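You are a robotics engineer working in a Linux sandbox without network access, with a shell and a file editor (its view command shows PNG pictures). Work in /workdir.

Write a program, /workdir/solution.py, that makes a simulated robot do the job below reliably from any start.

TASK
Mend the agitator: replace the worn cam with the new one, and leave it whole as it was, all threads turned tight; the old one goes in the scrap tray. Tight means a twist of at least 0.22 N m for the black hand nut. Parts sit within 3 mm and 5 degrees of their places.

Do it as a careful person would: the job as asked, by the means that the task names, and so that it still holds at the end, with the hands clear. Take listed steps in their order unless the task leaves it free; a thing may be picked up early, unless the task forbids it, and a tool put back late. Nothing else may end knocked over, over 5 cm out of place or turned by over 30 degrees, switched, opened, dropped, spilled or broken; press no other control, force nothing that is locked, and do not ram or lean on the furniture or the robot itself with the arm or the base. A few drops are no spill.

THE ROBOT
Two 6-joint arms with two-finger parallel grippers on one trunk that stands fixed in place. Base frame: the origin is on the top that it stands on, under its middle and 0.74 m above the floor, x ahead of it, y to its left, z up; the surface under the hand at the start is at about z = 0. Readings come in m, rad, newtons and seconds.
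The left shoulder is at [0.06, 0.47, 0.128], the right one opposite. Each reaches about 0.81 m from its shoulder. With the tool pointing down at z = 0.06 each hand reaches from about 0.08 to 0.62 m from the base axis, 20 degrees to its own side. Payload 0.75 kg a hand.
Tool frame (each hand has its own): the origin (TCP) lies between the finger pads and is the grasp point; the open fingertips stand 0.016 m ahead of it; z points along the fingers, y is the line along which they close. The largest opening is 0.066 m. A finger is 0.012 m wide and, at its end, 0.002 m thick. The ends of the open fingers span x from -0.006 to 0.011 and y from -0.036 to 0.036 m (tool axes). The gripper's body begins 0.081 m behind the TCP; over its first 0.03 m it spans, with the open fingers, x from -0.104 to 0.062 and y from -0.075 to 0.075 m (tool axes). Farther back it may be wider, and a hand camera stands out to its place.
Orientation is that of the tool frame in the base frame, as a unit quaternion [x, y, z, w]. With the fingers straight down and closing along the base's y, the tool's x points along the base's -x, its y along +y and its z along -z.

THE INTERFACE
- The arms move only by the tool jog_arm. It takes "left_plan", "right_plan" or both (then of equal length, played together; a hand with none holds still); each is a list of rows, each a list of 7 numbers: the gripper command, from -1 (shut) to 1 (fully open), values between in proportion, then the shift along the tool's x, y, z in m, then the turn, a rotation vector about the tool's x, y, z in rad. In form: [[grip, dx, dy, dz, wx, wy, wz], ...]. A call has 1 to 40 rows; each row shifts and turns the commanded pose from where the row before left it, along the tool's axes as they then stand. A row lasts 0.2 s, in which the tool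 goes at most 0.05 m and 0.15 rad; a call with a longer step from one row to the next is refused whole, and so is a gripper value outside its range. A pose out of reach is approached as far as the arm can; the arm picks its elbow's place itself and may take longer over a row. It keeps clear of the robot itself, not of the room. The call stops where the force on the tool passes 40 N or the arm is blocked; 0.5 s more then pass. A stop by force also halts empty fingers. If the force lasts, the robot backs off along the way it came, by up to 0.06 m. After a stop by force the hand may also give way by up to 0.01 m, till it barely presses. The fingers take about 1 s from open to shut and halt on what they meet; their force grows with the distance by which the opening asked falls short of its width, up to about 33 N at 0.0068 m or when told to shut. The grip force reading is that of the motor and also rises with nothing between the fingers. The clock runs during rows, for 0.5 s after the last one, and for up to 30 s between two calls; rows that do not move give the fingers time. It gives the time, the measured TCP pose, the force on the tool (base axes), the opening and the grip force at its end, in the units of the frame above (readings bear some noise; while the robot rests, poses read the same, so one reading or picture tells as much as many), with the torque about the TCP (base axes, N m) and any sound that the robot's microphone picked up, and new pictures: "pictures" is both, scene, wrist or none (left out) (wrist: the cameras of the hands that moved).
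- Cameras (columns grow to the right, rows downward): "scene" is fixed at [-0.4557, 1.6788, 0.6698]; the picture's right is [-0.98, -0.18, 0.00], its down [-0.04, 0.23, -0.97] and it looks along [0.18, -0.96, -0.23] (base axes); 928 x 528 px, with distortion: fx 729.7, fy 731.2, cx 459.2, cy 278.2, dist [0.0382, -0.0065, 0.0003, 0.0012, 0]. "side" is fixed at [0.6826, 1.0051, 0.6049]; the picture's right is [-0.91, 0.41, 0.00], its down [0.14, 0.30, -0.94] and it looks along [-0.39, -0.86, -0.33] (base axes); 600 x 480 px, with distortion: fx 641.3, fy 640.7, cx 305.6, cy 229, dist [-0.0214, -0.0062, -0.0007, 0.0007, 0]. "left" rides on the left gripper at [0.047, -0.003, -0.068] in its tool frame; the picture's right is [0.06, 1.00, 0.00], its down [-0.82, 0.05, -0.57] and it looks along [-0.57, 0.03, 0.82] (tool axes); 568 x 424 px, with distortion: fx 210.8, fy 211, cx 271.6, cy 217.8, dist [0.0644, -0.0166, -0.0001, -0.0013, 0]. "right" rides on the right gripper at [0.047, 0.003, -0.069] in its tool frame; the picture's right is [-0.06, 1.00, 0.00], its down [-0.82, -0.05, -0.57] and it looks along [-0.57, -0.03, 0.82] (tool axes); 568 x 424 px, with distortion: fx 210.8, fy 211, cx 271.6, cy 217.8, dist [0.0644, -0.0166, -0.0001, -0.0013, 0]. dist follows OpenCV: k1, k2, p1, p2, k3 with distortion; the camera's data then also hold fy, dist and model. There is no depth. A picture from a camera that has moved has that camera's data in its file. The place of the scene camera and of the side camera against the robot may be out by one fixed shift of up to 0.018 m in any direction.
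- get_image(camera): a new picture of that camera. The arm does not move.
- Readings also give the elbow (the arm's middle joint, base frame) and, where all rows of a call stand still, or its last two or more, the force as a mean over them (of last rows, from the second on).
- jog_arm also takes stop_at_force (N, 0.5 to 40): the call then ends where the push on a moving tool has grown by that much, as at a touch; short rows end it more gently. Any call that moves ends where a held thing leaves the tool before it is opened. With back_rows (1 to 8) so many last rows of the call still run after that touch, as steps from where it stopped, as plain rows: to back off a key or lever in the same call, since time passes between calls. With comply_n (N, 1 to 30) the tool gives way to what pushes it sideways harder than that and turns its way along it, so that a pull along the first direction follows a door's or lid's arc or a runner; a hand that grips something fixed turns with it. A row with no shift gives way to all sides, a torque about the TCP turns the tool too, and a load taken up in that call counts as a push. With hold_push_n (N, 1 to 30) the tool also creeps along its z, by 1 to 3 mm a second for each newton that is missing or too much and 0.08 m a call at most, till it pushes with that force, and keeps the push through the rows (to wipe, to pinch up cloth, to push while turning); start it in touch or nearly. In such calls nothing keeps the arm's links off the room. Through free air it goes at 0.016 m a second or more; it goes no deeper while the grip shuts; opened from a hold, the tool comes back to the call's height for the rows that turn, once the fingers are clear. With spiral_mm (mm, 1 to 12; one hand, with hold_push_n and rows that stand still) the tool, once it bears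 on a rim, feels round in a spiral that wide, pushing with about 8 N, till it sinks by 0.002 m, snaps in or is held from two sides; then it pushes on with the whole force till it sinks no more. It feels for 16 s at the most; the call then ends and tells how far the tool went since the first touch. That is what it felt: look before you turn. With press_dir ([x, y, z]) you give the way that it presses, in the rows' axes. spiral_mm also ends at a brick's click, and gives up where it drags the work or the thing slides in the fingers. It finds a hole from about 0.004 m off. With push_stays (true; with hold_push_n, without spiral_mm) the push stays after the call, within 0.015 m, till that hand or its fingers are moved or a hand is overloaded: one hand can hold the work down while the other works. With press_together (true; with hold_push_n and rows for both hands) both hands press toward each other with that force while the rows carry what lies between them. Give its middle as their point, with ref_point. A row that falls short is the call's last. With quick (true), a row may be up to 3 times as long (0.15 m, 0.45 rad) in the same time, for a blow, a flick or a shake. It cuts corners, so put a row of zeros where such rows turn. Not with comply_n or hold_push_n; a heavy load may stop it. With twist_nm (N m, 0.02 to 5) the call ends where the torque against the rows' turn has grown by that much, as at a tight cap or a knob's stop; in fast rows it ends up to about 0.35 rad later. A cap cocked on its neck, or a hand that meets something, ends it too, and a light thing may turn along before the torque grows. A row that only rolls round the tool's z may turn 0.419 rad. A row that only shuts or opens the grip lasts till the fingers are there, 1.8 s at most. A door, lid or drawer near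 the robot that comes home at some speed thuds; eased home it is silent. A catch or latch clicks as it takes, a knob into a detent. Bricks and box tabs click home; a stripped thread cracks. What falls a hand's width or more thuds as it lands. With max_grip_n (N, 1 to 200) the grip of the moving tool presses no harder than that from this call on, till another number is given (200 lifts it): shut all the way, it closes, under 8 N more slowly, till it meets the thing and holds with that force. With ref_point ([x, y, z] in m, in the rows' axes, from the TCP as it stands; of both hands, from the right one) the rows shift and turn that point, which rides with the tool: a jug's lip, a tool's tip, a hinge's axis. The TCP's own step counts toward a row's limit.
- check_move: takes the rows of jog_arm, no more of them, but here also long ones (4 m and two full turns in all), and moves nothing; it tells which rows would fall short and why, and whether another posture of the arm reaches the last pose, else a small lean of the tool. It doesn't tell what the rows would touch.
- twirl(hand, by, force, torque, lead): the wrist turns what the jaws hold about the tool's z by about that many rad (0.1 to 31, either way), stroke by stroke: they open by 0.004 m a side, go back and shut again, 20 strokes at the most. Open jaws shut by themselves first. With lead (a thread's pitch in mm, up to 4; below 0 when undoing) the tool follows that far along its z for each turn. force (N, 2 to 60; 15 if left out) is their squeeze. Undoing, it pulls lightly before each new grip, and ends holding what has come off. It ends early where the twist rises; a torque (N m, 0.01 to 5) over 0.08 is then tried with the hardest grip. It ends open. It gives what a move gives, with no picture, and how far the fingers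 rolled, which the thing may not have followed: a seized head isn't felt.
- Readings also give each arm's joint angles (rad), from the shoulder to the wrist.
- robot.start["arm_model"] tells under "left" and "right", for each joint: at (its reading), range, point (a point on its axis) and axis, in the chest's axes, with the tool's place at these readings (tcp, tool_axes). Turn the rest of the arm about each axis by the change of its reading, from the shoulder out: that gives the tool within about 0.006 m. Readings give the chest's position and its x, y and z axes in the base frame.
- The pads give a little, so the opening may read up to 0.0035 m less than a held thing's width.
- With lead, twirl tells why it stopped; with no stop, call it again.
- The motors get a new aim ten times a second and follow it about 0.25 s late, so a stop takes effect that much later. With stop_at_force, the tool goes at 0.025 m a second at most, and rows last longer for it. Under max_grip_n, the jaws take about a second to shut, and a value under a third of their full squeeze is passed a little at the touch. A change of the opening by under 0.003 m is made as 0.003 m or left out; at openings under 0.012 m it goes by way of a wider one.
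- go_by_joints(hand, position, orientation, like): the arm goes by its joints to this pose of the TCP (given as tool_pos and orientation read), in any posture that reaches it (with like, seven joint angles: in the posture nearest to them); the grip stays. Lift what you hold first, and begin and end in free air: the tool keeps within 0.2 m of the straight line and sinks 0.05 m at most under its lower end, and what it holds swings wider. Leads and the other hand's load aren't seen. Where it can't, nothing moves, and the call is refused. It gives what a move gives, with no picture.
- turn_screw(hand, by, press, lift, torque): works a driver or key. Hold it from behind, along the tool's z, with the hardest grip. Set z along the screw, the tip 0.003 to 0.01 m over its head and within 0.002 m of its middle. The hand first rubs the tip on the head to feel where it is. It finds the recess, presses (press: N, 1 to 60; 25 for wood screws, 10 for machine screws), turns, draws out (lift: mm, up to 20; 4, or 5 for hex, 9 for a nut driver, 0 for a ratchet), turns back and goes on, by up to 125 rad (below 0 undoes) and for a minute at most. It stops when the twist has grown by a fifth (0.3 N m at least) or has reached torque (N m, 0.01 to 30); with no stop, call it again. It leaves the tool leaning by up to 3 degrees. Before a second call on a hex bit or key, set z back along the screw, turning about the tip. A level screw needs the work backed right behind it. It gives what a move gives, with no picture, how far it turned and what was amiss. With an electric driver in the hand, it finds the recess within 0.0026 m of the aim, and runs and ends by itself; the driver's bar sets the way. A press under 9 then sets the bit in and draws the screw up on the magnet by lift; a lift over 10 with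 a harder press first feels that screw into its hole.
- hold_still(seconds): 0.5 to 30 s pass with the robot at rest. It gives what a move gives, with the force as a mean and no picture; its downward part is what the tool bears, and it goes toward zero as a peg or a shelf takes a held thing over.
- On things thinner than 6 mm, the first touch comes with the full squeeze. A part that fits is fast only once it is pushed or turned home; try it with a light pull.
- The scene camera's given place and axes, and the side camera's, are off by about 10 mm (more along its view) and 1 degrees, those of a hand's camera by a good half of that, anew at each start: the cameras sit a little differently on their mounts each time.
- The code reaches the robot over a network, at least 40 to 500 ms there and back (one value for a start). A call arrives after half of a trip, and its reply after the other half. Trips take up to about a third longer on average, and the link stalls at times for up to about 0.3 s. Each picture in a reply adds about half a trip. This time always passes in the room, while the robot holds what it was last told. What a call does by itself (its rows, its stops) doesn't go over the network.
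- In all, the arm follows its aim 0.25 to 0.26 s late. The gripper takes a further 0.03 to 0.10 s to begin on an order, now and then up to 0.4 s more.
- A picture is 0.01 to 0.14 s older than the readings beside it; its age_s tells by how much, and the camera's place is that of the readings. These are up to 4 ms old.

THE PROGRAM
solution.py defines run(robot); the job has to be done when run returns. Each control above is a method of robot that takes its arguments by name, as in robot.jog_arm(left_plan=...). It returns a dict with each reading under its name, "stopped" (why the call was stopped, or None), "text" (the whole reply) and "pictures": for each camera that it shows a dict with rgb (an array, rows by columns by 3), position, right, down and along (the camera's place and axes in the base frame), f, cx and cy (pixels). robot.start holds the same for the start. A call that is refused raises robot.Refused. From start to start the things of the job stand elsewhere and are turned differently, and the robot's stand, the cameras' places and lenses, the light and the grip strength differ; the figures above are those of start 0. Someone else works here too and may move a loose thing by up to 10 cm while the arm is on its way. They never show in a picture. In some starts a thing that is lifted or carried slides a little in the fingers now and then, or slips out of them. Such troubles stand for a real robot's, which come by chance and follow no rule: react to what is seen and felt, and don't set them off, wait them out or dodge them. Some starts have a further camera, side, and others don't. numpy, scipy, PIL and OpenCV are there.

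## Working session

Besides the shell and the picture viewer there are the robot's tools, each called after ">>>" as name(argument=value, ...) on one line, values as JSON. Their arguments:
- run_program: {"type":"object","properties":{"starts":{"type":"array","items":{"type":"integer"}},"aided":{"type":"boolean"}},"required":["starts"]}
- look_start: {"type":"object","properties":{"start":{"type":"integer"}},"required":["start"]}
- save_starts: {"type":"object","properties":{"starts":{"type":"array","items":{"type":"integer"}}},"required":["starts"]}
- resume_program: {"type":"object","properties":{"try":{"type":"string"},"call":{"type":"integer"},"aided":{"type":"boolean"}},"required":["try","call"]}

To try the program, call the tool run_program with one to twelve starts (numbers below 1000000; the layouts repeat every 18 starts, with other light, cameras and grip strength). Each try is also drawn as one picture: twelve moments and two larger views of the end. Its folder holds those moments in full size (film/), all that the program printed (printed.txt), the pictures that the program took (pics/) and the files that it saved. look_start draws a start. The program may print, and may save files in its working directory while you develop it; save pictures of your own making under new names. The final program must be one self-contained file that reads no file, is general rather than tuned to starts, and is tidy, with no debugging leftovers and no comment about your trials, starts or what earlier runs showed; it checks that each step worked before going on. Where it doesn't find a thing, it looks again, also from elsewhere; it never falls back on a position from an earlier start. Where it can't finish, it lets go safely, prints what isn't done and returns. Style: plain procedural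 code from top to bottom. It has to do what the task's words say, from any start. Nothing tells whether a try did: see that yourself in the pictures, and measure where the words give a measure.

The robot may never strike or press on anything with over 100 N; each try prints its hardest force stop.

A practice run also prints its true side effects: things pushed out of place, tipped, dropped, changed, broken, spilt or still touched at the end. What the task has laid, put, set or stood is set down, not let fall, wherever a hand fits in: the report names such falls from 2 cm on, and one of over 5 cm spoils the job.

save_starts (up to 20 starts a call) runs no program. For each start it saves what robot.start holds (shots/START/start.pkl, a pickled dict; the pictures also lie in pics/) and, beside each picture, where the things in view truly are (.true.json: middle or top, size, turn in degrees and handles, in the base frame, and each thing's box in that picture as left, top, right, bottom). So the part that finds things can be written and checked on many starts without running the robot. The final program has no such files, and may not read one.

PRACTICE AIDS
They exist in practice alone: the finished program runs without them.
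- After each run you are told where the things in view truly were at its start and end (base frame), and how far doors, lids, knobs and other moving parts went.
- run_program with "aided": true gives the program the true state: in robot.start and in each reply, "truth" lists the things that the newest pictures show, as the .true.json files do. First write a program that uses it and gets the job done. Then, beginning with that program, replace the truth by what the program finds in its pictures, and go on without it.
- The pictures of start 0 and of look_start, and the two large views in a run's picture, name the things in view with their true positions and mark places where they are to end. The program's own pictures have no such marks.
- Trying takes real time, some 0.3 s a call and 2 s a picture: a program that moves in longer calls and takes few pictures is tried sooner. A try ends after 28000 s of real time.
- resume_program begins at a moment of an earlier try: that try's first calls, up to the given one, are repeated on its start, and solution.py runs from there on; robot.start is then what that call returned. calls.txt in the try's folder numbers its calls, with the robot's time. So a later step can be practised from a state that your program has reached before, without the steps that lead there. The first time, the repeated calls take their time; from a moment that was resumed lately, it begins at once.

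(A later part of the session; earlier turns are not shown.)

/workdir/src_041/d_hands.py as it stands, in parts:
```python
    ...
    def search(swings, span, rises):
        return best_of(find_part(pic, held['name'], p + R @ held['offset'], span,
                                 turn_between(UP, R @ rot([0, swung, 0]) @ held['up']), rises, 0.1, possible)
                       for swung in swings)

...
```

```bash
cd /workdir && cat src/d_hands.py
```

```text
# ---------------------------------------------------------------- careful moves along an axis

PINCH = np.array([0.0, 0.0, 0.01])
PINCH_HEIGHT = {'cap': 0.016, 'nut': 0.016, 'ring': 0.014, 'worn cam': 0.016, 'new cam': 0.016}
GRIP_FORCE = {'cap': 200, 'nut': 200, 'ring': 25, 'worn cam': 25, 'new cam': 25}
CLEAR = STUD_TOP + 0.009


def along(hand, point, line):
    """How high a point of the tool is on a line, and the way across from it to the line."""
    p, R = pose(hand)
    way, up = line['position'] - p - R @ point, line['axes'][:, 2]
    return -way @ up, way - (way @ up) * up


def nudge(hand, point, line, rise, steer=True):
    """One step along a line. The wrist, which has the least friction, steers the point onto it."""
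    R = pose(hand)[1]
    wrist = np.array([0.0, 0.0, 0.2])
    lever, across = point + wrist, along(hand, point, line)[1] @ R
    turn = 0.8 * steer * np.cross(lever, np.clip(across, -0.005, 0.005)) / (lever @ lever) * [1, 1, 0]
    jog(hand, [np.r_[np.cross(turn, wrist) + rise * line['axes'][:, 2] @ R, turn]])


def creep(hand, point, line, height, step=0.005, steer_above=0.0):
    """Slide a point of the tool to a height on a line, unless it is held back; gives the height reached.

    The arm is soft, so how far it lags behind its orders tells how hard it presses or pulls.
    """
    now = along(hand, point, line)[0]
    sense, lag = np.sign(height - now), 0.0
    while sense * (height - now) > 0.0015 and lag < (0.026 if sense > 0 else 0.005):
        asked, before = min(step, 0.7 * abs(height - now) + 0.0005 + lag), now
        nudge(hand, point, line, sense * asked, now > steer_above)
        now = along(hand, point, line)[0]
        went = sense * (now - before)
        lag = 0.0 if went > 0.6 * asked else lag + asked - went
        dev_creep(hand, point, line, lag)  # dev
    return now


def through(hand, point, line):
    """The line moved across so that it passes through a point of the tool."""
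    return dict(line, position=line['position'] - along(hand, point, line)[1])


def hover(hand, point, place, axes):
    """Bring a point of the tool to a place, ready for going down."""
    position = place - axes @ point
    if np.linalg.norm(position - pose(hand)[0]) > 0.004:
        move(hand, (position, axes))
    settle(hand, position, axes)


def rolled(hand):
    """How far the hand is rolled about its own z; the two arms count this joint opposite ways."""
    q = joints(hand)
    _, R, J = forward(hand, q)
    return q[5] * np.sign(J[3:, 5] @ R[:, 2])


def roll(hand, angle, rise=0.0, step=0.4, **options):
    turn = angle - rolled(hand)
    n = max(1, int(np.ceil(abs(turn) / step)))
    return jog(hand, [[0, 0, -rise / n, 0, 0, turn / n]] * n, **options)


def roll_to_yaw(hand, yaw):
    for _ in range(2):
        roll(hand, rolled(hand) - wrap(yaw - yaw_of(pose(hand)[1])), step=0.2)


# ---------------------------------------------------------------- room for the hand

# The open hand and the wrist as balls: x, y, z in tool axes, and radius. The fingertips come first.
HAND_BALLS = np.array([[2, 35, 10, 5], [2, -35, 10, 5], [0, 44, -22, 13], [0, -44, -22, 13], [0, 53, -62, 18],
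                       [0, -53, -62, 18], [0, 52, -98, 24], [0, -52, -98, 24], [-84, 0, -98, 22], [-42, 0, -100, 24],
                       [40, 0, -98, 24], [0, 0, -150, 40], [0, 0, -200, 45], [0, 0, -240, 40]]) / 1000
LEANS = np.radians(np.arange(-35, 51, 5))
YAWS = np.radians(np.arange(-165, 166, 15))


def obstacles(hand, name):
    """What stands on the table besides this part, as upright cylinders: middle, radius and top."""
    foot = S['stack'][hand]['position']
    parked = [(place, PARTS[part][0], PARTS[part][2] - PARTS[part][1])
              for part, place in S['place'].items() if part not in [name, *S['on']]]
    return parked + [(foot, 0.027, STUD_TOP), (foot, 0.055, 0.05), (foot, DISC[0], 0.008), (np.zeros(3), 0.05, 1.0),
                     (shoulder(hand), 0.09, 0.03), (shoulder(hand), 0.05, 0.2)]


def clearance(hand, name, position, axes):
    """How near the hand comes to anything as it goes down to this pose."""
    balls, sizes = position + HAND_BALLS[:, :3] @ axes.T, HAND_BALLS[:, 3]
    gaps = [(balls[:, 2] - sizes - 0.003)[2:]]
    for middle, radius, top in obstacles(hand, name):
        beside = np.linalg.norm((balls - middle)[:, :2], axis=1) - radius
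        gaps.append(np.hypot(np.maximum(beside, 0), np.maximum(balls[:, 2] - top, 0)) - sizes)
    return np.concatenate(gaps).min()


def at_ease(hand, position, axes):
    """Whether the arm takes this pose well clear of its limits and of a straight wrist."""
    q = inverse(hand, position, axes)
    return (np.linalg.norm(forward(hand, q)[0] - position) < 0.002
            and q[1] > -1.7 and 0.5 < q[2] < 2.9 and abs(q[3]) < 1.2 and 0.45 < q[4] < 2.1 and abs(q[5]) < 2.8)


def choose_axes(hand, name, place, point, choices):
    """Of some (cost, yaw, lean), the cheapest with room for bringing a point of the tool to a place, or None.

    Little room costs extra, and so does reaching out behind the place and the agitator, where the leaflet leans.
    """
    rated, limit = [], max(place[0] + 0.04, S['stack'][hand]['position'][0] + 0.12)
    for cost, yaw, lean in choices:
        axes = tool_axes(yaw, lean)
        x, _, z = (place + (HAND_BALLS[:, :3] - point) @ axes.T).T
        behind = np.max(x + HAND_BALLS[:, 3] - limit - 0.65 * z, initial=0.0)
        room = min(clearance(hand, name, place - axes @ point, axes), 0.015)
        if room > 0.002:
            rated.append((cost + 20 * behind - 6 * room + 0.05 * abs(wrap(yaw - bearing(hand, place))), axes))
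    for _, axes in sorted(rated, key=lambda choice: choice[0]):
        if at_ease(hand, place - axes @ point, axes) and gets_down_to(hand, place - axes @ point, axes):
            return axes
    return None


def lean_to_leave(up):
    """For a part whose top points along up in the tool's axes: a cost, and the best lean for setting it down.

    Upright costs nothing; where the hand cannot lean that far, the part should at least rest on a side or an end.
    """
    wanted = np.arctan2(-up[0], -up[2])
    leans = np.r_[np.clip(wanted, LEANS[0], LEANS[-1]), LEANS]
    off = np.abs(wrap(wanted - leans))
    return min(zip(off + 2 * np.abs(wrap(off, np.pi / 2)), leans))


# ---------------------------------------------------------------- taking and leaving parts

def tilt_for(hand, name):
    """How far the hand has to lean to take a part over the stud; the nut needs an upright hand."""
    place = at_height(S['stack'][hand]['position'], 0.25 if name == 'cap' else 0.23)
    return 0.0 if name == 'nut' else tilt_to_reach(hand, place, bearing(hand, place))


def grip_axes(line, yaw, tilt):
    return turn_between(UP, line['axes'][:, 2]) @ tool_axes(yaw, tilt)


def shut_on(hand, name, underside, up):
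    """Shut the fingers on a part and note how it lies in them."""
    width = set_grip(hand, 0.0, GRIP_FORCE[name])
    show(hand, 'shut', name, 'base')  # dev
    if not -0.0045 < width - 2 * PARTS[name][0] < (0.0105 if 'cam' in name else 0.002):
        raise Trouble(f'the fingers did not close on the {name}')
    p, R = pose(hand)
    S['tried'].clear()
    S['held'][hand] = dict(name=name, width=width, offset=(underside - p) @ R * [1, 0, 1], up=up @ R)


def open_from(hand, name):
    """Open the fingers till they are just clear of a part."""
    held = S['held'].pop(hand, None)
    set_grip(hand, (held['width'] if held else 2 * PARTS[name][0]) + 0.014)


def see_held(hand, pic):
    """Measure how the part lies in the fingers now; it may have slid or swung between them."""
    held = S['held'][hand]
    p, R = pic['tool']

    def possible(fit):
        axis = np.linspace(fit['position'], axis_at(fit, fit['solid'][2]), 9)
        return (np.linalg.norm(axis - p - R @ PINCH, axis=1).min() < 0.015
                and (held['name'] != 'cap' or hole_contrast(pic, fit, CAP_HOLE[1]) > 0.3))

    def search(swings, span, rises):
        return best_of(find_part(pic, held['name'], p + R @ held['offset'], span,
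                                 turn_between(UP, R @ rot([0, swung, 0]) @ held['up']), rises, 0.1, possible)
                       for swung in swings)

    for _ in range(3):
        fit, before = search([0.0], 0.012, np.linspace(-0.006, 0.006, 5)), held['up']
        if fit is None or fit['share'] < 0.58:
            other = search(np.radians([-45, -30, -15, 0, 15, 30, 45]), 0.025, np.linspace(-0.016, 0.008, 7))
            if fit is None or (other and merit(other) > 1.4 * merit(fit)):
                fit = other
        if fit is None:
            raise Trouble(f"the {held['name']} does not lie well in the fingers")
        held.update(offset=(fit['position'] - p) @ R, up=fit['axes'][:, 2] @ R)
        if np.linalg.norm(held['up'] - before) < 0.06:
            break
    note('held', held['name'], held['offset'] * 1e3, np.degrees(held['up'][:2]), fit['share'], fit['count'], fit['colour'])  # dev
    return dict(fit, solid=(max(fit['solid'][0], DOG_RADIUS * (held['name'] == 'new cam')), *fit['solid'][1:]))


def carry_axes(hand, yaw, up=UP):
    """The tool's axes that stand the held part upright."""
    held_up = S['held'][hand]['up']
    axes = tool_axes(yaw, np.arctan2(-held_up[0], -held_up[2]))
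    return turn_between(axes @ held_up, up) @ axes


def carry_pose(hand, underside, yaw=None):
    axes = carry_axes(hand, bearing(hand, underside) if yaw is None else yaw)
    return underside - axes @ S['held'][hand]['offset'], axes


def before_stack(hand):
    """A point on the way between the agitator's top and the table."""
    foot = S['stack'][hand]['position']
    return at_height(foot, CLEAR) - 0.08 * heading(bearing(hand, foot))


def line_up_over_stack(hand, tilt):
    """Bring the open hand over the agitator's axis."""
    stack, height = look_at_stack(hand), PARTS['cap'][2] + 0.017 if 'cap' in S['on'] else CLEAR + 0.013
    for tries in range(4):
        hover(hand, PINCH, axis_at(stack, height), grip_axes(stack, bearing(hand, stack['position']), tilt))
        stack = fit_stack(photo(hand), S['on'], stack['position']) or look_at_stack(hand)
        S['stack'][hand] = stack
        dev_stack(hand, stack)  # dev
        if np.linalg.norm(along(hand, PINCH, stack)[1]) < 0.0025 + 0.0005 * tries:
            return stack
    raise Trouble('the hand did not come to rest over the agitator')


def reach_down(hand, line, height):
    if creep(hand, PINCH, line, height, step=0.007) > height + 0.003:
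        raise Trouble('the fingers met something on their way down')


def take_off(hand, name):
    """Take the uppermost part off the agitator."""
    stack, foot = line_up_over_stack(hand, tilt_for(hand, name)), PARTS[name][1]
    reach_down(hand, stack, foot + PINCH_HEIGHT[name])
    if name == 'nut':
        foot = unscrew(hand, stack)
    else:
        shut_on(hand, name, axis_at(stack, foot), stack['axes'][:, 2])
    point = S['held'][hand]['offset']
    line = through(hand, point, stack)
    if name == 'cap':
        creep(hand, point, line, foot + 0.009, steer_above=1.0)
    if creep(hand, point, line, CLEAR, step=0.007) < CLEAR - 0.004:
        raise Trouble(f'the {name} did not come off')
    S['on'].remove(name)
    roll(hand, 0.0)
    move(hand, carry_pose(hand, before_stack(hand)))
    see_held(hand, photo(hand))


def pick_axes(hand, name, fit):
    """The hand's axes for taking an upright part (the new cam between its dogs), or None where it has no room."""
    line, yaw = upright(fit['position']), bearing(hand, fit['position'])
    if name == 'new cam':
        yaw += wrap(fit['dogs'] + np.pi / 4 - yaw, np.pi / 2)
    axes = grip_axes(line, yaw, tilt_for(hand, name))
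    position = axis_at(line, PINCH_HEIGHT[name]) - axes @ PINCH
    roomy = clearance(hand, name, position, axes) > -0.004 and 0.15 < reach_to(hand, position) < 0.56
    return axes if roomy and gets_down_to(hand, position, axes) else None


def pick_up(hand, name):
    """Take a part that stands on the table or in a tray."""
    fit = look_for_part(hand, name)
    for tries in range(4):
        axes = pick_axes(hand, name, fit)
        if axes is None:
            raise Trouble(f'there is no room for the hand at the {name}')
        hover(hand, PINCH, fit['position'] + 0.06 * UP, axes)
        fit = see_part(hand, name, fit['position'], 0.03) or look_for_part(hand, name)
        line = upright(fit['position'])
        height, across = along(hand, PINCH, line)
        if np.linalg.norm(across) < 0.003 + 0.0005 * tries and height < 0.08:
            break
    else:
        raise Trouble(f'the hand did not come to rest over the {name}')
    S['tried'].append(yaw_of(axes))
    reach_down(hand, line, PINCH_HEIGHT[name])
    shut_on(hand, name, line['position'], UP)
    S['spots'].append(line['position'])
    shift(hand, 0.07 * UP, step=0.015)
    see_held(hand, photo(hand))


def set_down(hand, spots):
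    """Set the held part down, as upright as can be, on the first spot with room; gives the way its top points."""
    held, axes = S['held'][hand], None
    name, (r, foot, top, _) = held['name'], PARTS[held['name']]
    lean = lean_to_leave(held['up'])[1]
    vertical, half = tool_axes(0.0, lean)[2], (top - foot) / 2 * held['up']
    point = held['offset'] + half - vertical * (abs(half @ vertical) + r * abs(np.cross(held['up'], vertical)[1]))
    while axes is None:
        if not spots:
            raise Trouble(f'there is no room to set the {name} down')
        spot = spots.pop(0)
        axes = choose_axes(hand, name, spot, point, [(0.0, bearing(hand, spot) + yaw, lean) for yaw in YAWS])
    position, line = spot - axes @ point, upright(spot)
    note('leave', name, np.degrees([wrap(yaw_of(axes) - bearing(hand, spot)), lean]), axes @ held['up'])  # dev
    move(hand, (at_height(position, max(pose(hand)[0][2], 0.12)), axes), (position + 0.05 * UP, axes))
    move(hand, (position + 0.025 * UP, axes), step=0.01)
    for _ in range(3):
        shift(hand, -(along(hand, point, line)[0] + 0.012) * UP, step=0.005, stop_at_force=4)
        note('set down', along(hand, point, line)[0] * 1e3)  # dev
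        if along(hand, point, line)[0] < 0.006:
            break
    if along(hand, point, line)[0] > 0.018:
        raise Trouble(f'something is in the way of the {name}')
    S['place'][name] = spot
    open_from(hand, name)
    shift(hand, 0.07 * UP, step=0.015)
    set_grip(hand, OPENING)
    return axes @ held['up']


def check_standing(hand, name):
    fit = see_part(hand, name, S['place'][name], 0.04)
    if fit is None:
        raise Trouble(f'the {name} does not stand where it was put')
    S['place'][name] = fit['position']


def lay_in_tray(hand, tray):
    """Set the held part down in the scrap tray, after a look that the tray is still there."""
    move(hand, carry_pose(hand, at_height(tray, CLEAR)), carry_pose(hand, tray + 0.1 * UP))
    pic = photo(hand)
    points, bare, dark = table_map(pic, tray, TRAY_FLOOR, see_held(hand, pic))
    near = np.linalg.norm(points - tray, axis=2) < 0.045
    note('over tray', bare[near].sum(), dark[near].sum(), near.sum())  # dev
    if bare[near].sum() > 0.3 * dark[near].sum():
        raise Trouble('the scrap tray is no longer where it was')
    set_down(hand, [tray])


def line_up_part(hand):
    """Bring the held part over the stud, upright on the agitator's axis."""
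    held, stack = S['held'][hand], S['stack'][hand]
    p, R = pose(hand)
    move(hand, carry_pose(hand, at_height(p, max(0.12, p[2] - 0.025)), yaw_of(R)), carry_pose(hand, before_stack(hand)))
    seen = None
    for tries in range(6):
        pic = photo(hand)
        cover = see_held(hand, pic)
        if held['name'] == 'cap':
            fit = fit_foot(pic, stack, cover)
        else:
            fit = fit_stack(pic, S['on'], stack['position'], cover)
        dev_stack(hand, fit)  # dev
        seen = fit or seen
        if tries and not seen:
            raise Trouble('the agitator is no longer where it was')
        stack = S['stack'][hand] = seen or stack
        height, across = along(hand, held['offset'], stack)
        lean = np.linalg.norm(np.cross(pose(hand)[1] @ held['up'], stack['axes'][:, 2]))
        note('line up', height * 1e3, across * 1e3, np.degrees(lean))  # dev
        patience = 1 + 0.4 * max(0, tries - 1)
        if np.linalg.norm(across) < 0.002 * patience and lean < 0.025 * patience and height > STUD_TOP + 0.003:
            return stack
        hover(hand, held['offset'], axis_at(stack, CLEAR + 0.002),
              carry_axes(hand, bearing(hand, stack['position']), stack['axes'][:, 2]))
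    raise Trouble(f"the {held['name']} could not be lined up with the stud")


def put_on(hand, name):
    """Lower the held part onto the agitator, make it fast and check that it sits."""
    stack, seat = line_up_part(hand), PARTS[name][1]
    point = S['held'][hand]['offset']
    mouth = STUD_TOP if name in ('nut', 'cap') else POST_TOP[2]
    entered = THREAD_START + 0.006 if name == 'nut' else seat + 0.005
    for _ in range(2):
        nudge(hand, point, stack, 0.0)
    creep(hand, point, stack, mouth + 0.004)
    height = creep(hand, point, stack, seat - 0.003, step=0.003, steer_above=mouth - 0.002)
    if height > entered:
        press(hand, stack, 10, spiral_mm=4)
        height = along(hand, point, stack)[0]
    note('put on', name, height * 1e3, tr(name, 'base'))  # dev
    if height > entered:
        raise Trouble(f'the {name} did not go onto the agitator')
    if name == 'cap':
        press_home(hand, stack)
    open_from(hand, name)
    S['on'].append(name)
    if name == 'nut':
        stack = square_up(hand, stack, height)
        screw_on(hand, stack, height)
    leave_stack(hand, name, stack)


def see_on_stack(hand, name):
    """Look from where the hand is for a part at its place on the agitator."""
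    stack = S['stack'][hand]
    return find_part(photo(hand), name, axis_at(stack, PARTS[name][1]), 0.012, stack['axes'], (0.0, 0.008))


def sits(hand, name, slack):
    """Whether the part is seen on the agitator, at most that far above its seat."""
    stack, fit = S['stack'][hand], see_on_stack(hand, name)
    note('seated', name, fit and ((fit['position'] - axis_at(stack, PARTS[name][1])) * 1e3, np.degrees(fit['axes'][:2, 2]), fit['share']), tr(name, 'base'))  # dev
    return fit and (fit['position'] - stack['position']) @ stack['axes'][:, 2] < PARTS[name][1] + slack


def draw_off(hand, name, stack):
    creep(hand, PINCH, through(hand, PINCH, stack), max(CLEAR + 0.013, PARTS[name][2] + 0.017), step=0.012)
    roll(hand, 0.0)
    set_grip(hand, OPENING)


def leave_stack(hand, name, stack):
    """Draw the hand off a part and check that it sits in its place, in doubt also from the side."""
    draw_off(hand, name, stack)
    if not sits(hand, name, 0.002):
        look_at_stack(hand)
        if not sits(hand, name, 0.003):
            raise Trouble(f'the {name} does not sit in its place')


# ---------------------------------------------------------------- parts that have fallen

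def take_fallen(hand, name, fit, tops):
    """Take a part across its width, with the lean that will turn it best; tops are the ways its top may point."""
    axis, place, crowd = fit['axes'][:, 2], middle_of(fit), crowding(fit['pic'], fit)
    if abs(axis[2]) < 0.95:
        yaws = np.arctan2(axis[1], axis[0]) + np.array([0, np.pi])
    elif name == 'new cam':
        yaws = fit['dogs'] + np.pi / 4 + np.pi / 2 * np.arange(4)
    else:
        yaws = bearing(hand, place) + YAWS

    def result(axes):
        return min((lean_to_leave(top @ axes)[0], tuple(top)) for top in tops)

    def hindrance(yaw):
        """What is seen in the fingers' way at this yaw, or has been felt there."""
        return -2 * (crowd * np.exp(-2j * yaw)).real + sum(0.6 * np.cos(yaw - tried) ** 8 for tried in S['tried'])

    raised = max(0.0, 0.018 - place[2]) * UP
    choices = [(result(tool_axes(yaw, lean))[0] + 0.3 * abs(lean) + hindrance(yaw), yaw, lean)
               for yaw in yaws for lean in LEANS]
    axes = choose_axes(hand, name, place + raised, PINCH, choices)
    if axes is None:
        raise Trouble(f'there is no room for the hand at the {name}')
    note('take fallen', np.degrees([wrap(yaw_of(axes) - bearing(hand, place)), np.arctan2(-axes[2, 0], -axes[2, 2])]), result(axes))  # dev
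    move(hand, (at_height(place - axes @ PINCH, 0.25), axes))
    hover(hand, PINCH, place + 0.055 * UP, axes)
    closer = see_part(hand, name, at_height(place, 0.0), 0.03, find_fallen)
    if closer and np.linalg.norm(middle_of(closer) - place) < 0.012:
        place = middle_of(closer)
    S['tried'].append(yaw_of(axes))
    reach_down(hand, upright(at_height(place, 0.0)), max(place[2], 0.018))
    top = np.array(result(axes)[1])
    shut_on(hand, name, place - fit['solid'][2] / 2 * top, top)
    p, R = pose(hand)
    move(hand, (at_height(p, 0.1), R), (at_height(p, 0.25), R), view_pose(hand, p, 0.0, 0.25))


def stand_up(hand, name):
    """Find a part that may have fallen, and turn it by quarters till it stands upright with room about it."""
    left_as = np.zeros(3)
    for _ in range(6):
        fit = look_for_part(hand, name, find_fallen)
        top = fit['axes'][:, 2]
        free = left_as.any() or not (S['tried'] or abs(crowding(fit['pic'], fit)) > 0.08)
        if top[2] > 0.994 and free and pick_axes(hand, name, fit) is not None:
            return
        if name in ('cap', 'new cam') and abs(top[2]) > 0.7:
            tops = [top]
        elif name in ('cap', 'new cam') and abs(top @ left_as) > 0.5:
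            tops = [top * np.sign(top @ left_as)]
        else:
            tops = [top, -top]
        S['spots'] = free_spots(hand)
        take_fallen(hand, name, fit, tops)
        left_as = set_down(hand, S['spots'])
        shift(hand, 0.1 * UP)
    raise Trouble(f'the {name} could not be stood upright')


# ---------------------------------------------------------------- the nut and the cap

ROLL_END = 2.85
THREAD_START = 0.167
STROKE_RISE = ROLL_END * PITCH / np.pi


def regrip_nut(hand, stack, height, angle):
    """Open, roll the hand back to an angle and take the nut, whose underside is at a height."""
    open_from(hand, 'nut')
    roll(hand, angle)
    for _ in range(3):
        now, across = along(hand, PINCH, stack)
        rise = height + PINCH_HEIGHT['nut'] - now
        if abs(rise) < 0.0015 and np.linalg.norm(across) < 0.0008:
            break
        nudge(hand, PINCH, stack, np.clip(rise, -0.004, 0.004))
    shut_on(hand, 'nut', axis_at(stack, height), stack['axes'][:, 2])


def twist(hand):
    """The torque with which the hand is screwing in."""
    return -np.array(S['reply'][hand + '_torque']) @ pose(hand)[1][:, 2]


def unscrew(hand, stack):
    """Undo the nut stroke by stroke till it follows a light pull; gives its height then."""
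    height = PARTS['nut'][1]
    for stroke in range(16):
        regrip_nut(hand, stack, height, ROLL_END)
        if stroke == 0:
            roll(hand, ROLL_END - 0.8, step=0.2)
        roll(hand, -ROLL_END, STROKE_RISE)
        height = min(height + STROKE_RISE, THREAD_START)
        if height > THREAD_START - 0.0005:
            before = along(hand, PINCH, stack)[0]
            nudge(hand, PINCH, stack, 0.013, False)
            note('pull', (along(hand, PINCH, stack)[0] - before) * 1e3, S['reply'][hand + '_force'], tr('nut'))  # dev
            if along(hand, PINCH, stack)[0] > before + 0.003:
                return height
            nudge(hand, PINCH, stack, -0.013, False)
    raise Trouble('the nut did not come loose')


def square_up(hand, stack, height):
    """If the opened hand has sprung off the nut's axis or sunk, bring it down afresh, so that it rolls freely."""
    (now, across), wanted = along(hand, PINCH, stack), height + PINCH_HEIGHT['nut']
    lean = np.linalg.norm(np.cross(pose(hand)[1][:, 2], stack['axes'][:, 2]))
    note('square up', np.degrees(lean), across * 1e3, (now - wanted) * 1e3)  # dev
    if lean > 0.06 or np.linalg.norm(across) > 0.003 or now < wanted - 0.007:
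        draw_off(hand, 'nut', stack)
        hover(hand, PINCH, axis_at(stack, CLEAR + 0.013), grip_axes(stack, bearing(hand, stack['position']), 0.0))
        stack = S['stack'][hand] = fit_foot(photo(hand), stack) or stack
        dev_stack(hand, stack)  # dev
        reach_down(hand, stack, wanted)
    return stack


def screw_on(hand, stack, height):
    """Run the nut down its thread and turn it tight."""
    for stroke in range(16):
        regrip_nut(hand, stack, height, -ROLL_END)
        if stroke == 0:
            nudge(hand, PINCH, stack, -0.003, False)
        roll(hand, -ROLL_END + 0.2)
        reply = roll(hand, ROLL_END, -STROKE_RISE, step=0.25 if stroke < 5 else 0.08, twist_nm=0.2)
        height = max(height - STROKE_RISE, PARTS['nut'][1])
        note('stroke', stroke, rolled(hand), twist(hand), tr('nut', 'base'))  # dev
        if reply['stopped'] and tighten(hand):
            print(f'The nut is tight, at a twist of {twist(hand):.2f} N m.')
            open_from(hand, 'nut')
            return
    raise Trouble('the nut did not get tight')


def tighten(hand):
    """Turn on in small steps till the twist is well over what is asked."""
    for _ in range(40):
        note('tighten', rolled(hand), twist(hand))  # dev
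        if twist(hand) > TIGHT:
            return True
        if rolled(hand) > ROLL_END:
            break
        jog(hand, [[0, 0, 0, 0, 0, 0.03]])
    return False


def press(hand, stack, force, **options):
    down = -stack['axes'][:, 2] @ pose(hand)[1]
    return jog(hand, [np.zeros(6)] * 8, hold_push_n=force, press_dir=down.tolist(), **options)


def press_home(hand, stack):
    """Press the cap down till it snaps in."""
    for force in (16, 23, 30, 30):
        reply = press(hand, stack, force)
        note('press', force, along(hand, S['held'][hand]['offset'], stack)[0] * 1e3, S['reply'][hand + '_force'], tr('cap', 'base'))  # dev
        if 'snap' in reply['text'] or 'click' in reply['text']:
            return
    raise Trouble('the cap did not snap in')


# ---------------------------------------------------------------- the helping hand

def hold_agitator(hand):
    """Take the auger from the side and press the agitator onto the table."""
    grip = axis_at(look_at_stack(hand), 0.105)
    yaw = bearing(hand, grip)
    axes = tool_axes(yaw, np.radians(85))
    ahead = axes[:, 2]
    S['holding'] = hand
    move(hand, (at_height(grip, 0.25) - 0.13 * ahead, tool_axes(yaw, np.radians(20))))
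    swing(hand, grip - 0.11 * ahead + 0.07 * UP, axes)
    move(hand, (grip - 0.07 * ahead + 0.03 * UP, axes))
    settle(hand, grip - 0.05 * ahead + 0.015 * UP, axes)
    move(hand, (grip - 0.025 * ahead + 0.007 * UP, axes), step=0.01)
    move(hand, (grip, axes), step=0.01)
    width = set_grip(hand, 0.0, 200)
    show(hand, 'hold')  # dev
    if abs(width - 0.049) > 0.005:
        raise Trouble('the fingers did not close on the auger')
    down = -(UP + 0.15 * heading(yaw)) @ pose(hand)[1]
    jog(hand, [np.zeros(6)] * 8, hold_push_n=15, press_dir=unit(down).tolist(), push_stays=True)
    S['pressing'] = True
    show(hand, 'pressed')  # dev


def let_go_of_agitator():
    hand = S['holding']
    if not hand:
        return
    if S['pressing']:
        S['pressing'] = False
        shift(hand, 0.024 * UP + 0.005 * pose(hand)[1][:, 2], step=0.008)
    show(hand, 'eased')  # dev
    set_grip(hand, OPENING)
    show(hand, 'opened', 'base', 'scrap')  # dev
    p, R = pose(hand)
    move(hand, (p - 0.03 * R[:, 2] + 0.025 * UP, R), (p - 0.1 * R[:, 2] + 0.07 * UP, R), step=0.02)
    S['holding'] = None
    go_to_rest(hand)
```

```bash
cd /workdir && cat src/e_job.py
```

```text
# ---------------------------------------------------------------- the job

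def make_ready(hand, name):
    """The helping hand holds the agitator, except while the cam is changed."""
    helper = OTHER[S['worker']]
    if hand == helper:
        let_go_of_agitator()
    elif not S['holding'] and name != 'new cam':
        hold_agitator(helper)
    S['spots'] = free_spots(hand)


def fetch(hand, name):
    (take_off if name in S['on'] else pick_up)(hand, name)


def set_up(hand, name):
    calibrate(hand)


def put_aside(hand, name):
    if name in S['on']:
        make_ready(hand, name)
        take_off(hand, name)
        set_down(hand, S['spots'])
        check_standing(hand, name)


def scrap(hand, name):
    make_ready(hand, name)
    tray = look_for_tray(hand)
    fetch(hand, name)
    lay_in_tray(hand, tray)
    check_standing(hand, name)
    if np.linalg.norm(look_for_tray(hand) - S['place'][name]) > 0.04:
        raise Trouble(f'the {name} is not in the scrap tray')


def mount(hand, name):
    make_ready(hand, name)
    look_at_stack(hand)
    fetch(hand, name)
    put_on(hand, name)


def see_dogs(hand, name):
    """Where the seated cam's dogs point, and the turn that brings them midway between the vanes."""
    stack, pic = look_at_stack(hand), photo(hand)
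    fit = find_part(pic, name, axis_at(stack, PARTS[name][1]), 0.006, stack['axes'])
    if fit is None:
        raise Trouble(f'the {name} is not seen in its place')
    dogs = seated_dog_angle(pic, fit)
    return dogs, wrap(vane_angle(pic, stack) + np.pi / 4 - dogs, np.pi / 2)


def turn_cam(hand, name, dogs, by):
    """Take the seated cam between its dogs and turn it."""
    stack = line_up_over_stack(hand, 0.0)
    yaw = yaw_of(pose(hand)[1])
    roll_to_yaw(hand, yaw + wrap(dogs + np.pi / 4 + by / 2 - yaw, np.pi / 2) - by / 2)
    reach_down(hand, stack, PARTS[name][1] + PINCH_HEIGHT[name])
    shut_on(hand, name, axis_at(stack, PARTS[name][1]), stack['axes'][:, 2])
    roll_to_yaw(hand, yaw_of(pose(hand)[1]) + by)
    open_from(hand, name)
    leave_stack(hand, name, stack)


def align(hand, name):
    """Turn the cam till its dogs stand midway between the vanes, as the worn ones did, also once the auger is held."""
    for tries in range(7):
        dogs, amiss = see_dogs(hand, name)
        note('align', np.degrees(amiss), S['holding'], tr(name, 'base', 'auger'))  # dev
        if abs(amiss) > np.radians(4.5 if S['holding'] else 1.8 + 0.4 * tries):
            let_go_of_agitator()
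            turn_cam(hand, name, dogs, amiss)
        elif S['holding']:
            return
        else:
            go_to_rest(hand)
            hold_agitator(OTHER[hand])
    print(f'The {name} sits in its place, but may not be turned as the worn one was.')


def inspect(hand, name):
    """See that the agitator still stands whole now that nothing holds it."""
    look_at_stack(hand)


def get_clear(hand):
    """Bring a hand up from wherever it is, and set down what it carries."""
    if hand in S['held'] and (S['held'][hand]['name'] in S['on'] or grip_width(hand) < 0.02):
        del S['held'][hand]
    if hand not in S['held']:
        set_grip(hand, OPENING)
    p, R = pose(hand)
    creep(hand, PINCH, upright(at_height(p + R @ PINCH, 0.0)), max(p[2], 0.24), step=0.012)
    roll(hand, 0.0)
    if hand in S['held']:
        move(hand, view_pose(hand, pose(hand)[0], 0.06, 0.25))
        set_down(hand, S['spots'] or free_spots(hand))
        shift(hand, 0.1 * UP)
    go_to_rest(hand)


def recover(hand, name):
    """After a mishap, get the hands clear, see whether the part is on the agitator, and else stand it up."""
    get_clear(hand)
    if not S['pressing']:
        let_go_of_agitator()
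        go_to_rest(OTHER[hand])
    if name:
        S['on'] = [part for part in S['on'] if part != name]
        look_at_stack(hand)
        if see_on_stack(hand, name):
            S['on'].append(name)
        else:
            let_go_of_agitator()
            stand_up(hand, name)
        note('recovered', S['on'], tr(name, 'base'))  # dev
        go_to_rest(hand)


def attempt(step, hand, name):
    """Do a step; after a mishap get clear and try again."""
    for tries in range(TRIES):
        try:
            if tries:
                recover(hand, name)
            step(hand, name)
            go_to_rest(hand)
            return
        except Trouble as trouble:
            note('TROUBLE', step.__name__, hand, name, trouble)  # dev
            save_state('trouble')  # dev
            if tries == TRIES - 1:
                raise
            print(f'Trying again because {trouble}.')


def steps():
    worker = S['worker']
    return [(put_aside, worker, 'cap'), (put_aside, worker, 'nut'), (put_aside, worker, 'ring'),
            (scrap, 'right', 'worn cam'), (mount, 'left', 'new cam'), (align, worker, 'new cam'),
            (mount, worker, 'ring'), (mount, worker, 'nut'), (mount, worker, 'cap')]


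def get_ready(robot):
    begin(robot)
    S.update(on=['worn cam', 'ring', 'nut', 'cap'], worker='right', holding=None, pressing=False)
    S.update(spots=[], tried=[], done=0)
    for hand in HANDS:
        move(hand, rest_pose(hand))
    for hand in HANDS:
        attempt(set_up, hand, None)
    S['worker'] = min(HANDS, key=lambda hand: reach_to(hand, S['stack'][hand]['position']))


def work():
    for step, hand, name in steps()[S['done']:]:
        save_state()  # dev
        note('=====', step.__name__, hand, name)  # dev
        attempt(step, hand, name)
        S['done'] += 1
    save_state()  # dev
    let_go_of_agitator()
    attempt(inspect, S['worker'], None)


def let_go_safely():
    """Set down what is carried and bring both hands to rest, the helping hand last."""
    for hand in sorted(HANDS, key=lambda hand: hand == S['holding']):
        try:
            if hand == S['holding']:
                let_go_of_agitator()
            else:
                get_clear(hand)
        except Trouble as trouble:
            print(f'The {hand} hand did not get clear: {trouble}.')


def run(robot):
    try:
        get_ready(robot)
        work()
    except Exception as trouble:
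        note('GAVE UP', traceback.format_exc()[-900:])  # dev
        let_go_safely()
        left = [f"{step.__name__.replace('_', ' ')} the {name}" for step, _, name in steps()[S['done']:]]
        print(f"Stopped because {trouble}. Not done: {', '.join(left + ['the last look at the agitator'])}.")
    else:
        note('DONE')  # dev
        print('The agitator is mended, and the worn cam lies in the scrap tray.')
```

```bash
cd /workdir && cat runs/045_start236/dbg.txt | cut -c1-260 | head -60; ls runs/043_start236 keep/043_start236; tail -30 runs/043_start236/calls.txt | cut -c1-300
```

```text
[571 697s]    cam yaw [-131, -130, -128] 8 _run_module_as_main/_run_code/<module>
[571 697s]    >> start {} ['head pan, tilt: [0.133, 1.101]']
[571 697s]    . sta H [-0.7, 2.0, 17.4] W [0.0, 4.0, 6.6] 0.055 [222.5  -14.65 209.45] base:[233. -24.  96.] y-128 t0 | cap:[233. -24. 202.] y-127 t0
[572 700s]    >> jog_arm {'hold_push_n': 16, 'press_dir': [0.05546832060905292, -0.016228176639149362, 0.9983285589883623]} ['head pan, tilt: [0.133, 1.101]']
[572 700s]    . jog H [-1.5, 2.6, 16.4] W [-1.6, 0.3, 16.8] 0.055 [222.42 -15.39 209.32] base:[233. -24.  96.] y-128 t0 | cap:[233. -24. 202.] y-127 t0
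[572 700s] press 16 182.382 [-1.6, 0.3, 16.8] cap:[233, -24, 202] y-127 t0 | base:[233, -24, 96] y-128 t0
[573 702s]    >> jog_arm {'hold_push_n': 23, 'press_dir': [0.09820700854282524, -0.016032889073996737, 0.9950368485342694]} ['head pan, tilt: [0.133, 1.101]', 'heard: snap']
[573 702s]    . jog H [-1.2, 4.2, 17.6] W [-3.4, -2.1, 25.2] 0.055 [222.03 -16.3  207.87] base:[233. -24.  96.] y-128 t0 | cap:[233. -24. 201.] y-126 t0
[573 702s] press 23 180.972 [-3.4, -2.1, 25.2] cap:[233, -24, 201] y-126 t0 | base:[233, -24, 96] y-128 t0
[574 703s]    >> jog_arm {} ['head pan, tilt: [0.133, 1.101]']
[574 703s]    . jog H [-0.5, 1.0, 16.6] W [-1.1, 1.4, 2.5] 0.066 [228.45 -17.82 183.87] base:[233. -24.  96.] y-128 t0 | cap:[233. -24. 201.] y-127 t0
[575 704s]    >> jog_arm {} ['head pan, tilt: [0.133, 1.101]']
[575 704s]    . jog H [0.0, 1.1, 17.5] W [-3.4, -5.3, -2.4] 0.066 [226.89 -20.1  189.06] base:[233. -24.  96.] y-128 t0 | cap:[233. -24. 201.] y-127 t0
[575 704s]      creep 178.1 [-2.83 -0.66] lag 6.8 [-3.27  1.05] Fz -2.400
[576 704s]    >> jog_arm {} ['head pan, tilt: [0.133, 1.101]']
[576 704s]    . jog H [-1.2, 2.6, 17.4] W [-4.0, -8.9, -13.8] 0.066 [226.89 -19.83 190.49] base:[233. -24.  96.] y-128 t0 | cap:[233. -24. 201.] y-127 t0
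[576 704s]      creep 179.5 [-2.73 -0.72] lag 17.4 [-2.42  0.79] Fz -13.800
[577 705s]    >> jog_arm {} ['head pan, tilt: [0.133, 1.101]']
[577 705s]    . jog H [-1.0, 2.4, 17.8] W [0.0, 0.1, -2.3] 0.066 [228.08 -13.86 204.84] base:[233. -24.  96.] y-128 t0 | cap:[233. -24. 201.] y-127 t0
[577 705s]      creep 193.9 [ 3.47 -1.59] lag 0.0 [-3.54  0.43] Fz -2.300
[578 706s]    >> jog_arm {} ['head pan, tilt: [0.133, 1.101]']
[578 706s]    . jog H [-1.6, -0.1, 17.8] W [-0.7, -1.6, -3.2] 0.066 [227.32 -16.55 218.64] base:[233. -24.  96.] y-128 t0 | cap:[233. -24. 201.] y-127 t0
[578 706s]      creep 207.7 [ 0.6  -1.38] lag 0.0 [-3.05  0.46] Fz -3.200
[579 707s]    >> jog_arm {} ['head pan, tilt: [0.133, 1.101]']
[579 707s]    . jog H [0.3, -0.2, 16.9] W [-2.2, -2.5, -3.0] 0.066 [227.15 -17.73 232.53] base:[233. -24.  96.] y-128 t0 | cap:[233. -24. 201.] y-127 t0
[579 707s]      creep 221.5 [-0.53 -1.08] lag 0.0 [-3.13  0.1 ] Fz -3.000
[580 708s]    >> jog_arm {} ['head pan, tilt: [0.133, 1.101]']
[580 708s]    . jog H [-1.2, 2.1, 17.1] W [-2.2, -7.3, -3.3] 0.066 [227.09 -18.64 251.09] base:[233. -24.  96.] y-128 t0 | cap:[233. -24. 201.] y-127 t0
[580 708s]      creep 240.1 [-1.27 -0.78] lag 0.0 [-3.93 -0.24] Fz -3.300
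[581 708s]    >> jog_arm {} ['head pan, tilt: [0.133, 1.101]']
[581 708s]    . jog H [-1.6, 1.3, 16.7] W [-2.2, -7.8, -3.1] 0.066 [228.09 -18.03 251.44] base:[233. -24.  96.] y-128 t0 | cap:[233. -24. 201.] y-127 t0
[582 709s]    >> jog_arm {} ['head pan, tilt: [0.133, 1.101]']
[582 709s]    . jog H [-1.4, 1.1, 16.5] W [-1.7, -7.2, -3.1] 0.066 [228.09 -18.03 251.44] base:[233. -24.  96.] y-128 t0 | cap:[233. -24. 201.] y-127 t0
[583 709s]    . get H [-1.4, 1.1, 16.5] W [-1.7, -7.2, -3.1] 0.066 [228.09 -18.03 251.44] base:[233. -24.  96.] y-128 t0 | cap:[233. -24. 201.] y-127 t0
[583 709s] seated cap (array([0.99, 1.66, 0.9 ]), array([-0.19,  0.01]), np.float64(0.7407407407407407)) cap:[233, -24, 201] y-127 t0 | base:[233, -24, 96] y-128 t0
keep/043_start236:
calls.txt
film
film.png
pics
printed.txt
solution.py

runs/043_start236:
calls.txt
film
film.png
pics
printed.txt
solution.py
561 690.3 s jog_arm
562 691.1 s jog_arm
563 691.9 s jog_arm
564 692.7 s jog_arm
565 693.5 s jog_arm
566 694.3 s jog_arm
567 695.1 s jog_arm
568 695.9 s jog_arm
569 696.6 s jog_arm
570 697.4 s jog_arm
571 699.6 s jog_arm
572 701.8 s jog_arm
573 702.8 s jog_arm
574 703.6 s jog_arm
575 704.4 s jog_arm
576 705.1 s jog_arm
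577 705.9 s jog_arm
578 706.7 s jog_arm
579 707.5 s jog_arm
580 708.3 s jog_arm
581 709.1 s jog_arm
582 709.2 s get_image
583 712.7 s jog_arm
584 714.0 s jog_arm
585 715.2 s jog_arm
586 717.4 s jog_arm
587 721.1 s go_by_joints
588 724.0 s jog_arm
589 724.1 s get_image
590 727.6 s jog_arm
```

```bash
cd /workdir && cat src/dev.py; grep -h "heard" runs/*/dbg.txt | grep -o "heard: [a-z ,]*" | sort | uniq -c; grep -h -o "heard: [a-z ,]*" runs/04[13]_*/calls.txt | sort | uniq -c
```

```text
import pickle, os, time
np.set_printoptions(precision=2, suppress=True, linewidth=250)
DEV = dict(calls=0, pics=0, truth={}, on=True)
def note(*a):
    s = ' '.join(f'{x:.3f}' if isinstance(x, (float, np.floating)) else str(x) for x in a)
    if DEV.get('offline'): print(s); return
    with open('dbg.txt', 'a') as f: f.write(f"[{DEV['calls']} {S['reply']['clock']:.0f}s] {s}\n")
def dev_call(name, arguments, reply):
    DEV['calls'] += 1
    for t in reply.get('truth') or []:
        if 'centre' in t: DEV['truth'][t['name']] = t
    t = DEV['truth']
    if 'agitator base' in t and abs(t['agitator base']['yaw'] - DEV.get('byaw', 999)) > 2.5:
        DEV['byaw'] = t['agitator base']['yaw']; note('   base yaw', tr('base', 'auger', 'nut'), S['reply']['left_force'], S['reply']['right_force'])
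    if 'new cam' in t and abs(t['new cam']['centre'][2] - .136) < .002 and abs(t['new cam']['yaw'] - DEV.get('cyaw', 999)) > 1.5:
        DEV['cyaw'] = t['new cam']['yaw']; note('   cam yaw', [round(t[NAMES[n]]['yaw']) for n in ('new cam', 'auger', 'base')], S['done'], '/'.join(f.name for f in traceback.extract_stack()[-7:-3]))
    ex = [l for l in reply['text'].split('\n') if not l.startswith(('left_', 'right_', 'left joints', 'right joints', 'chest', 'clock', 'taken', 'stops so far'))]
    if ex and ex != ['every row is in reach']: note('   >>', name, {k: v for k, v in arguments.items() if 'plan' not in k}, ex)
def dev_photo(pic):
    DEV['pics'] += 1; pic['n'] = DEV['pics']
    d = {k: v for k, v in pic.items()}; d['rgb'] = pic['rgb'].astype(np.float16)
    d['S'] = {k: v for k, v in S.items() if k not in ('robot', 'reply')}; d['truth'] = dict(DEV['truth'])
    d['reply'] = {k: v for k, v in S['reply'].items() if k not in ('pictures',)}
    d['calls'] = DEV['calls']
    pickle.dump(d, open(f"p{pic['n']:03d}.pkl", 'wb'))
def dev_fit(pic, shape, fit):
    if DEV.get('offline'): DEV.setdefault('fits', []).append((pic, fit)); return
    if 'n' in pic:
        X, found, normals = fit['edges']
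        with open(f"p{pic['n']:03d}.fit", 'ab') as f: pickle.dump((project(pic, X @ fit['axes'].T + fit['position']), found), f)
NAMES = {'base': 'agitator base', 'auger': 'agitator auger', 'worn cam': 'worn cam', 'new cam': 'new cam', 'ring': 'thrust ring', 'nut': 'black hand nut', 'cap': 'blue softener cap', 'scrap': 'scrap tray'}
def tr(*names):
    out = []
    for n in names:
        t = DEV['truth'].get(NAMES[n])
        if t: out.append(f"{n}:{[round(v*1000) for v in t['centre']]} y{t['yaw']:.0f} t{t['tilt']}")
    return ' | '.join(out)
def show(h, tag='', *names):
    r = S['reply']; p, R = pose(h)
    note(tag, h, p * 1e3, 'z', np.degrees(R[:2, 2]), 'yaw', np.degrees(yaw_of(R)), 'F', r[h + '_force'], 'Tz', r[h + '_torque'][2], 'w', r[h + '_grip_width'] * 1e3, r[h + '_grasp_force'], tr(*names))
def save_state(name='state'):
    pickle.dump(({k: v for k, v in S.items() if k not in ('robot', 'reply')}, DEV), open(f"{name}_{DEV['calls']}.pkl", 'wb'))
def load_state(robot, f):
    s, d = pickle.load(open(f, 'rb')); S.clear(); S.update(s); S.update(robot=robot, reply=robot.start); DEV.update(d)

def dev_creep(hand, point, line, lag):
    h, a = along(hand, point, line); R = pose(hand)[1]
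    note('     creep', f'{h*1e3:.1f}', (a @ R)[:2] * 1e3, f'lag {lag*1e3:.1f}', np.degrees(line['axes'][:, 2] @ R)[:2], 'Fz', S['reply'][hand + '_force'][2])
def dev_stack(hand, f):
    note('stack', hand, f and (f['position'] * 1e3, np.degrees(f['axes'][:2, 2]), round(f['share'], 2), f['count']), tr('base'))
import warnings, traceback
def _warn(message, category, filename, lineno, file=None, line=None):
    note('WARNING', message, ''.join(traceback.format_stack()[-7:-2])[-600:])
warnings.showwarning = _warn

_photo = photo
def photo(hand):
    pic = _photo(hand); dev_photo(pic); return pic
    122 heard: pop
     87 heard: snap
     50 heard: thud
      1 heard: thud, thud
```

```bash
cd /workdir && python3 - <<'EOF'
import glob,re,collections
c=collections.Counter()
for f in glob.glob('runs/*/dbg.txt'):
    step='?'
    for l in open(f):
        if '=====' in l: step=' '.join(l.split('=====')[1].split()[::2][:1]+l.split()[-1:])
        m=re.search(r"heard: ([a-z ,]*)",l)
        if m: c[(step,m.group(1))]+=1
for k,v in sorted(c.items()): print(k,v)
EOF
grep -n "def look_at_stack" -A32 src/c_survey.py; grep -n "def go_to_rest" -A14 src/*.py; cat mk.sh final.sh
```

```text
('?', 'pop') 27
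('?', 'snap') 12
('?', 'thud') 45
('?', 'thud, thud') 1
('mount cap', 'snap') 75
('mount cap', 'thud') 1
('mount nut', 'thud') 1
('put_aside cap', 'pop') 95
('put_aside cap', 'thud') 2
('put_aside nut', 'thud') 1
71:def look_at_stack(hand):
72-    """Find the agitator's axis afresh, from wider off if it is not where it was."""
73-    near = S['stack'][hand]['position']
74-    for distance, z, span in ((0.02, 0.25, 0.03), (0.12, 0.27, 0.13), (0.02, 0.28, 0.13), (0.2, 0.28, 0.2)):
75-        move(hand, view_pose(hand, near, distance, z))
76-        fit = find_stack(photo(hand), S['on'], near, span)
77-        if fit:
78-            S['stack'][hand] = fit
79-            return fit
80-    raise Trouble('the agitator was not seen with the parts that it should carry')
81-
82-
83-def table_map(pic, centre, z, cover=None):
84-    """Points of a level plane, and where it shows bare table or something dark and colourless."""
85-    points, colours, seen = plan_view(pic, at_height(centre, z), 0.24, MAP_STEP, cover=cover)
86-    logs = np.log(cv2.blur(colours, (3, 3)) + 8)
87-    if seen.mean() < 0.1:
88-        raise Trouble('the table is out of view')
89-    warm = seen & (logs[..., 0] - logs[..., 2] > 0.2)
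90-    change = logs - np.median(logs[warm if warm.mean() > 0.03 else seen], 0)
91-    light = change.mean(2)
92-    tint = np.linalg.norm(change - light[..., None], axis=2)
93-    return points, seen & (tint < 0.17) & (np.abs(light) < 0.55), seen & (tint > 0.12) & (light < -0.3)
94-
95-
96-def room_in(mask):
97-    """How far each point of a map is from the edge of the mask."""
98-    return cv2.distanceTransform(np.pad(mask, 1).astype(np.uint8), cv2.DIST_L2, 5)[1:-1, 1:-1] * MAP_STEP
99-
100-
101-def free_spots(hand):
102-    """Places on the bare table with room for a part and for the hand: near the agitator, off the arm's foot."""
103-    spots = []
src/c_survey.py:16:def go_to_rest(hand):
src/c_survey.py-17-    p = pose(hand)[0]
src/c_survey.py-18-    z = max(p[2], 0.24)
src/c_survey.py-19-    if joints(hand)[4] < 0.4 or abs(joints(hand)[3]) > 1.5:
src/c_survey.py-20-        swing(hand, *rest_pose(hand))
src/c_survey.py-21-    else:
src/c_survey.py-22-        move(hand, view_pose(hand, p, 0.0, z), view_pose(hand, p, np.clip(reach_to(hand, p) - 0.25, 0, 0.12), z),
src/c_survey.py-23-             rest_pose(hand))
src/c_survey.py-24-
src/c_survey.py-25-
src/c_survey.py-26-def calibrate_colour(hand, views):
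src/c_survey.py-27-    """Balance the camera's colours on the cream plastic of the agitator."""
src/c_survey.py-28-    colours = []
src/c_survey.py-29-    for pic, fit in views:
src/c_survey.py-30-        X = np.vstack([circle(0.075, 0.004, 36)[0]] + [circle(AUGER[0], z, 24)[0] for z in (0.07, 0.09, 0.11)])
#!/bin/bash
# mk.sh script.py : dev build
cd /workdir; cat src/[a-y]_*.py src/dev.py $1 > solution.py; python3 -m py_compile solution.py
#!/bin/bash
# final build: no dev lines
cd /workdir; cat src/[a-y]_*.py | grep -v '# dev$' | python3 -c "import sys,re; print(re.sub(r'\n{4,}','\n\n\n',sys.stdin.read()).rstrip())" > solution.py; python3 -m py_compile solution.py; wc -l solution.py
```

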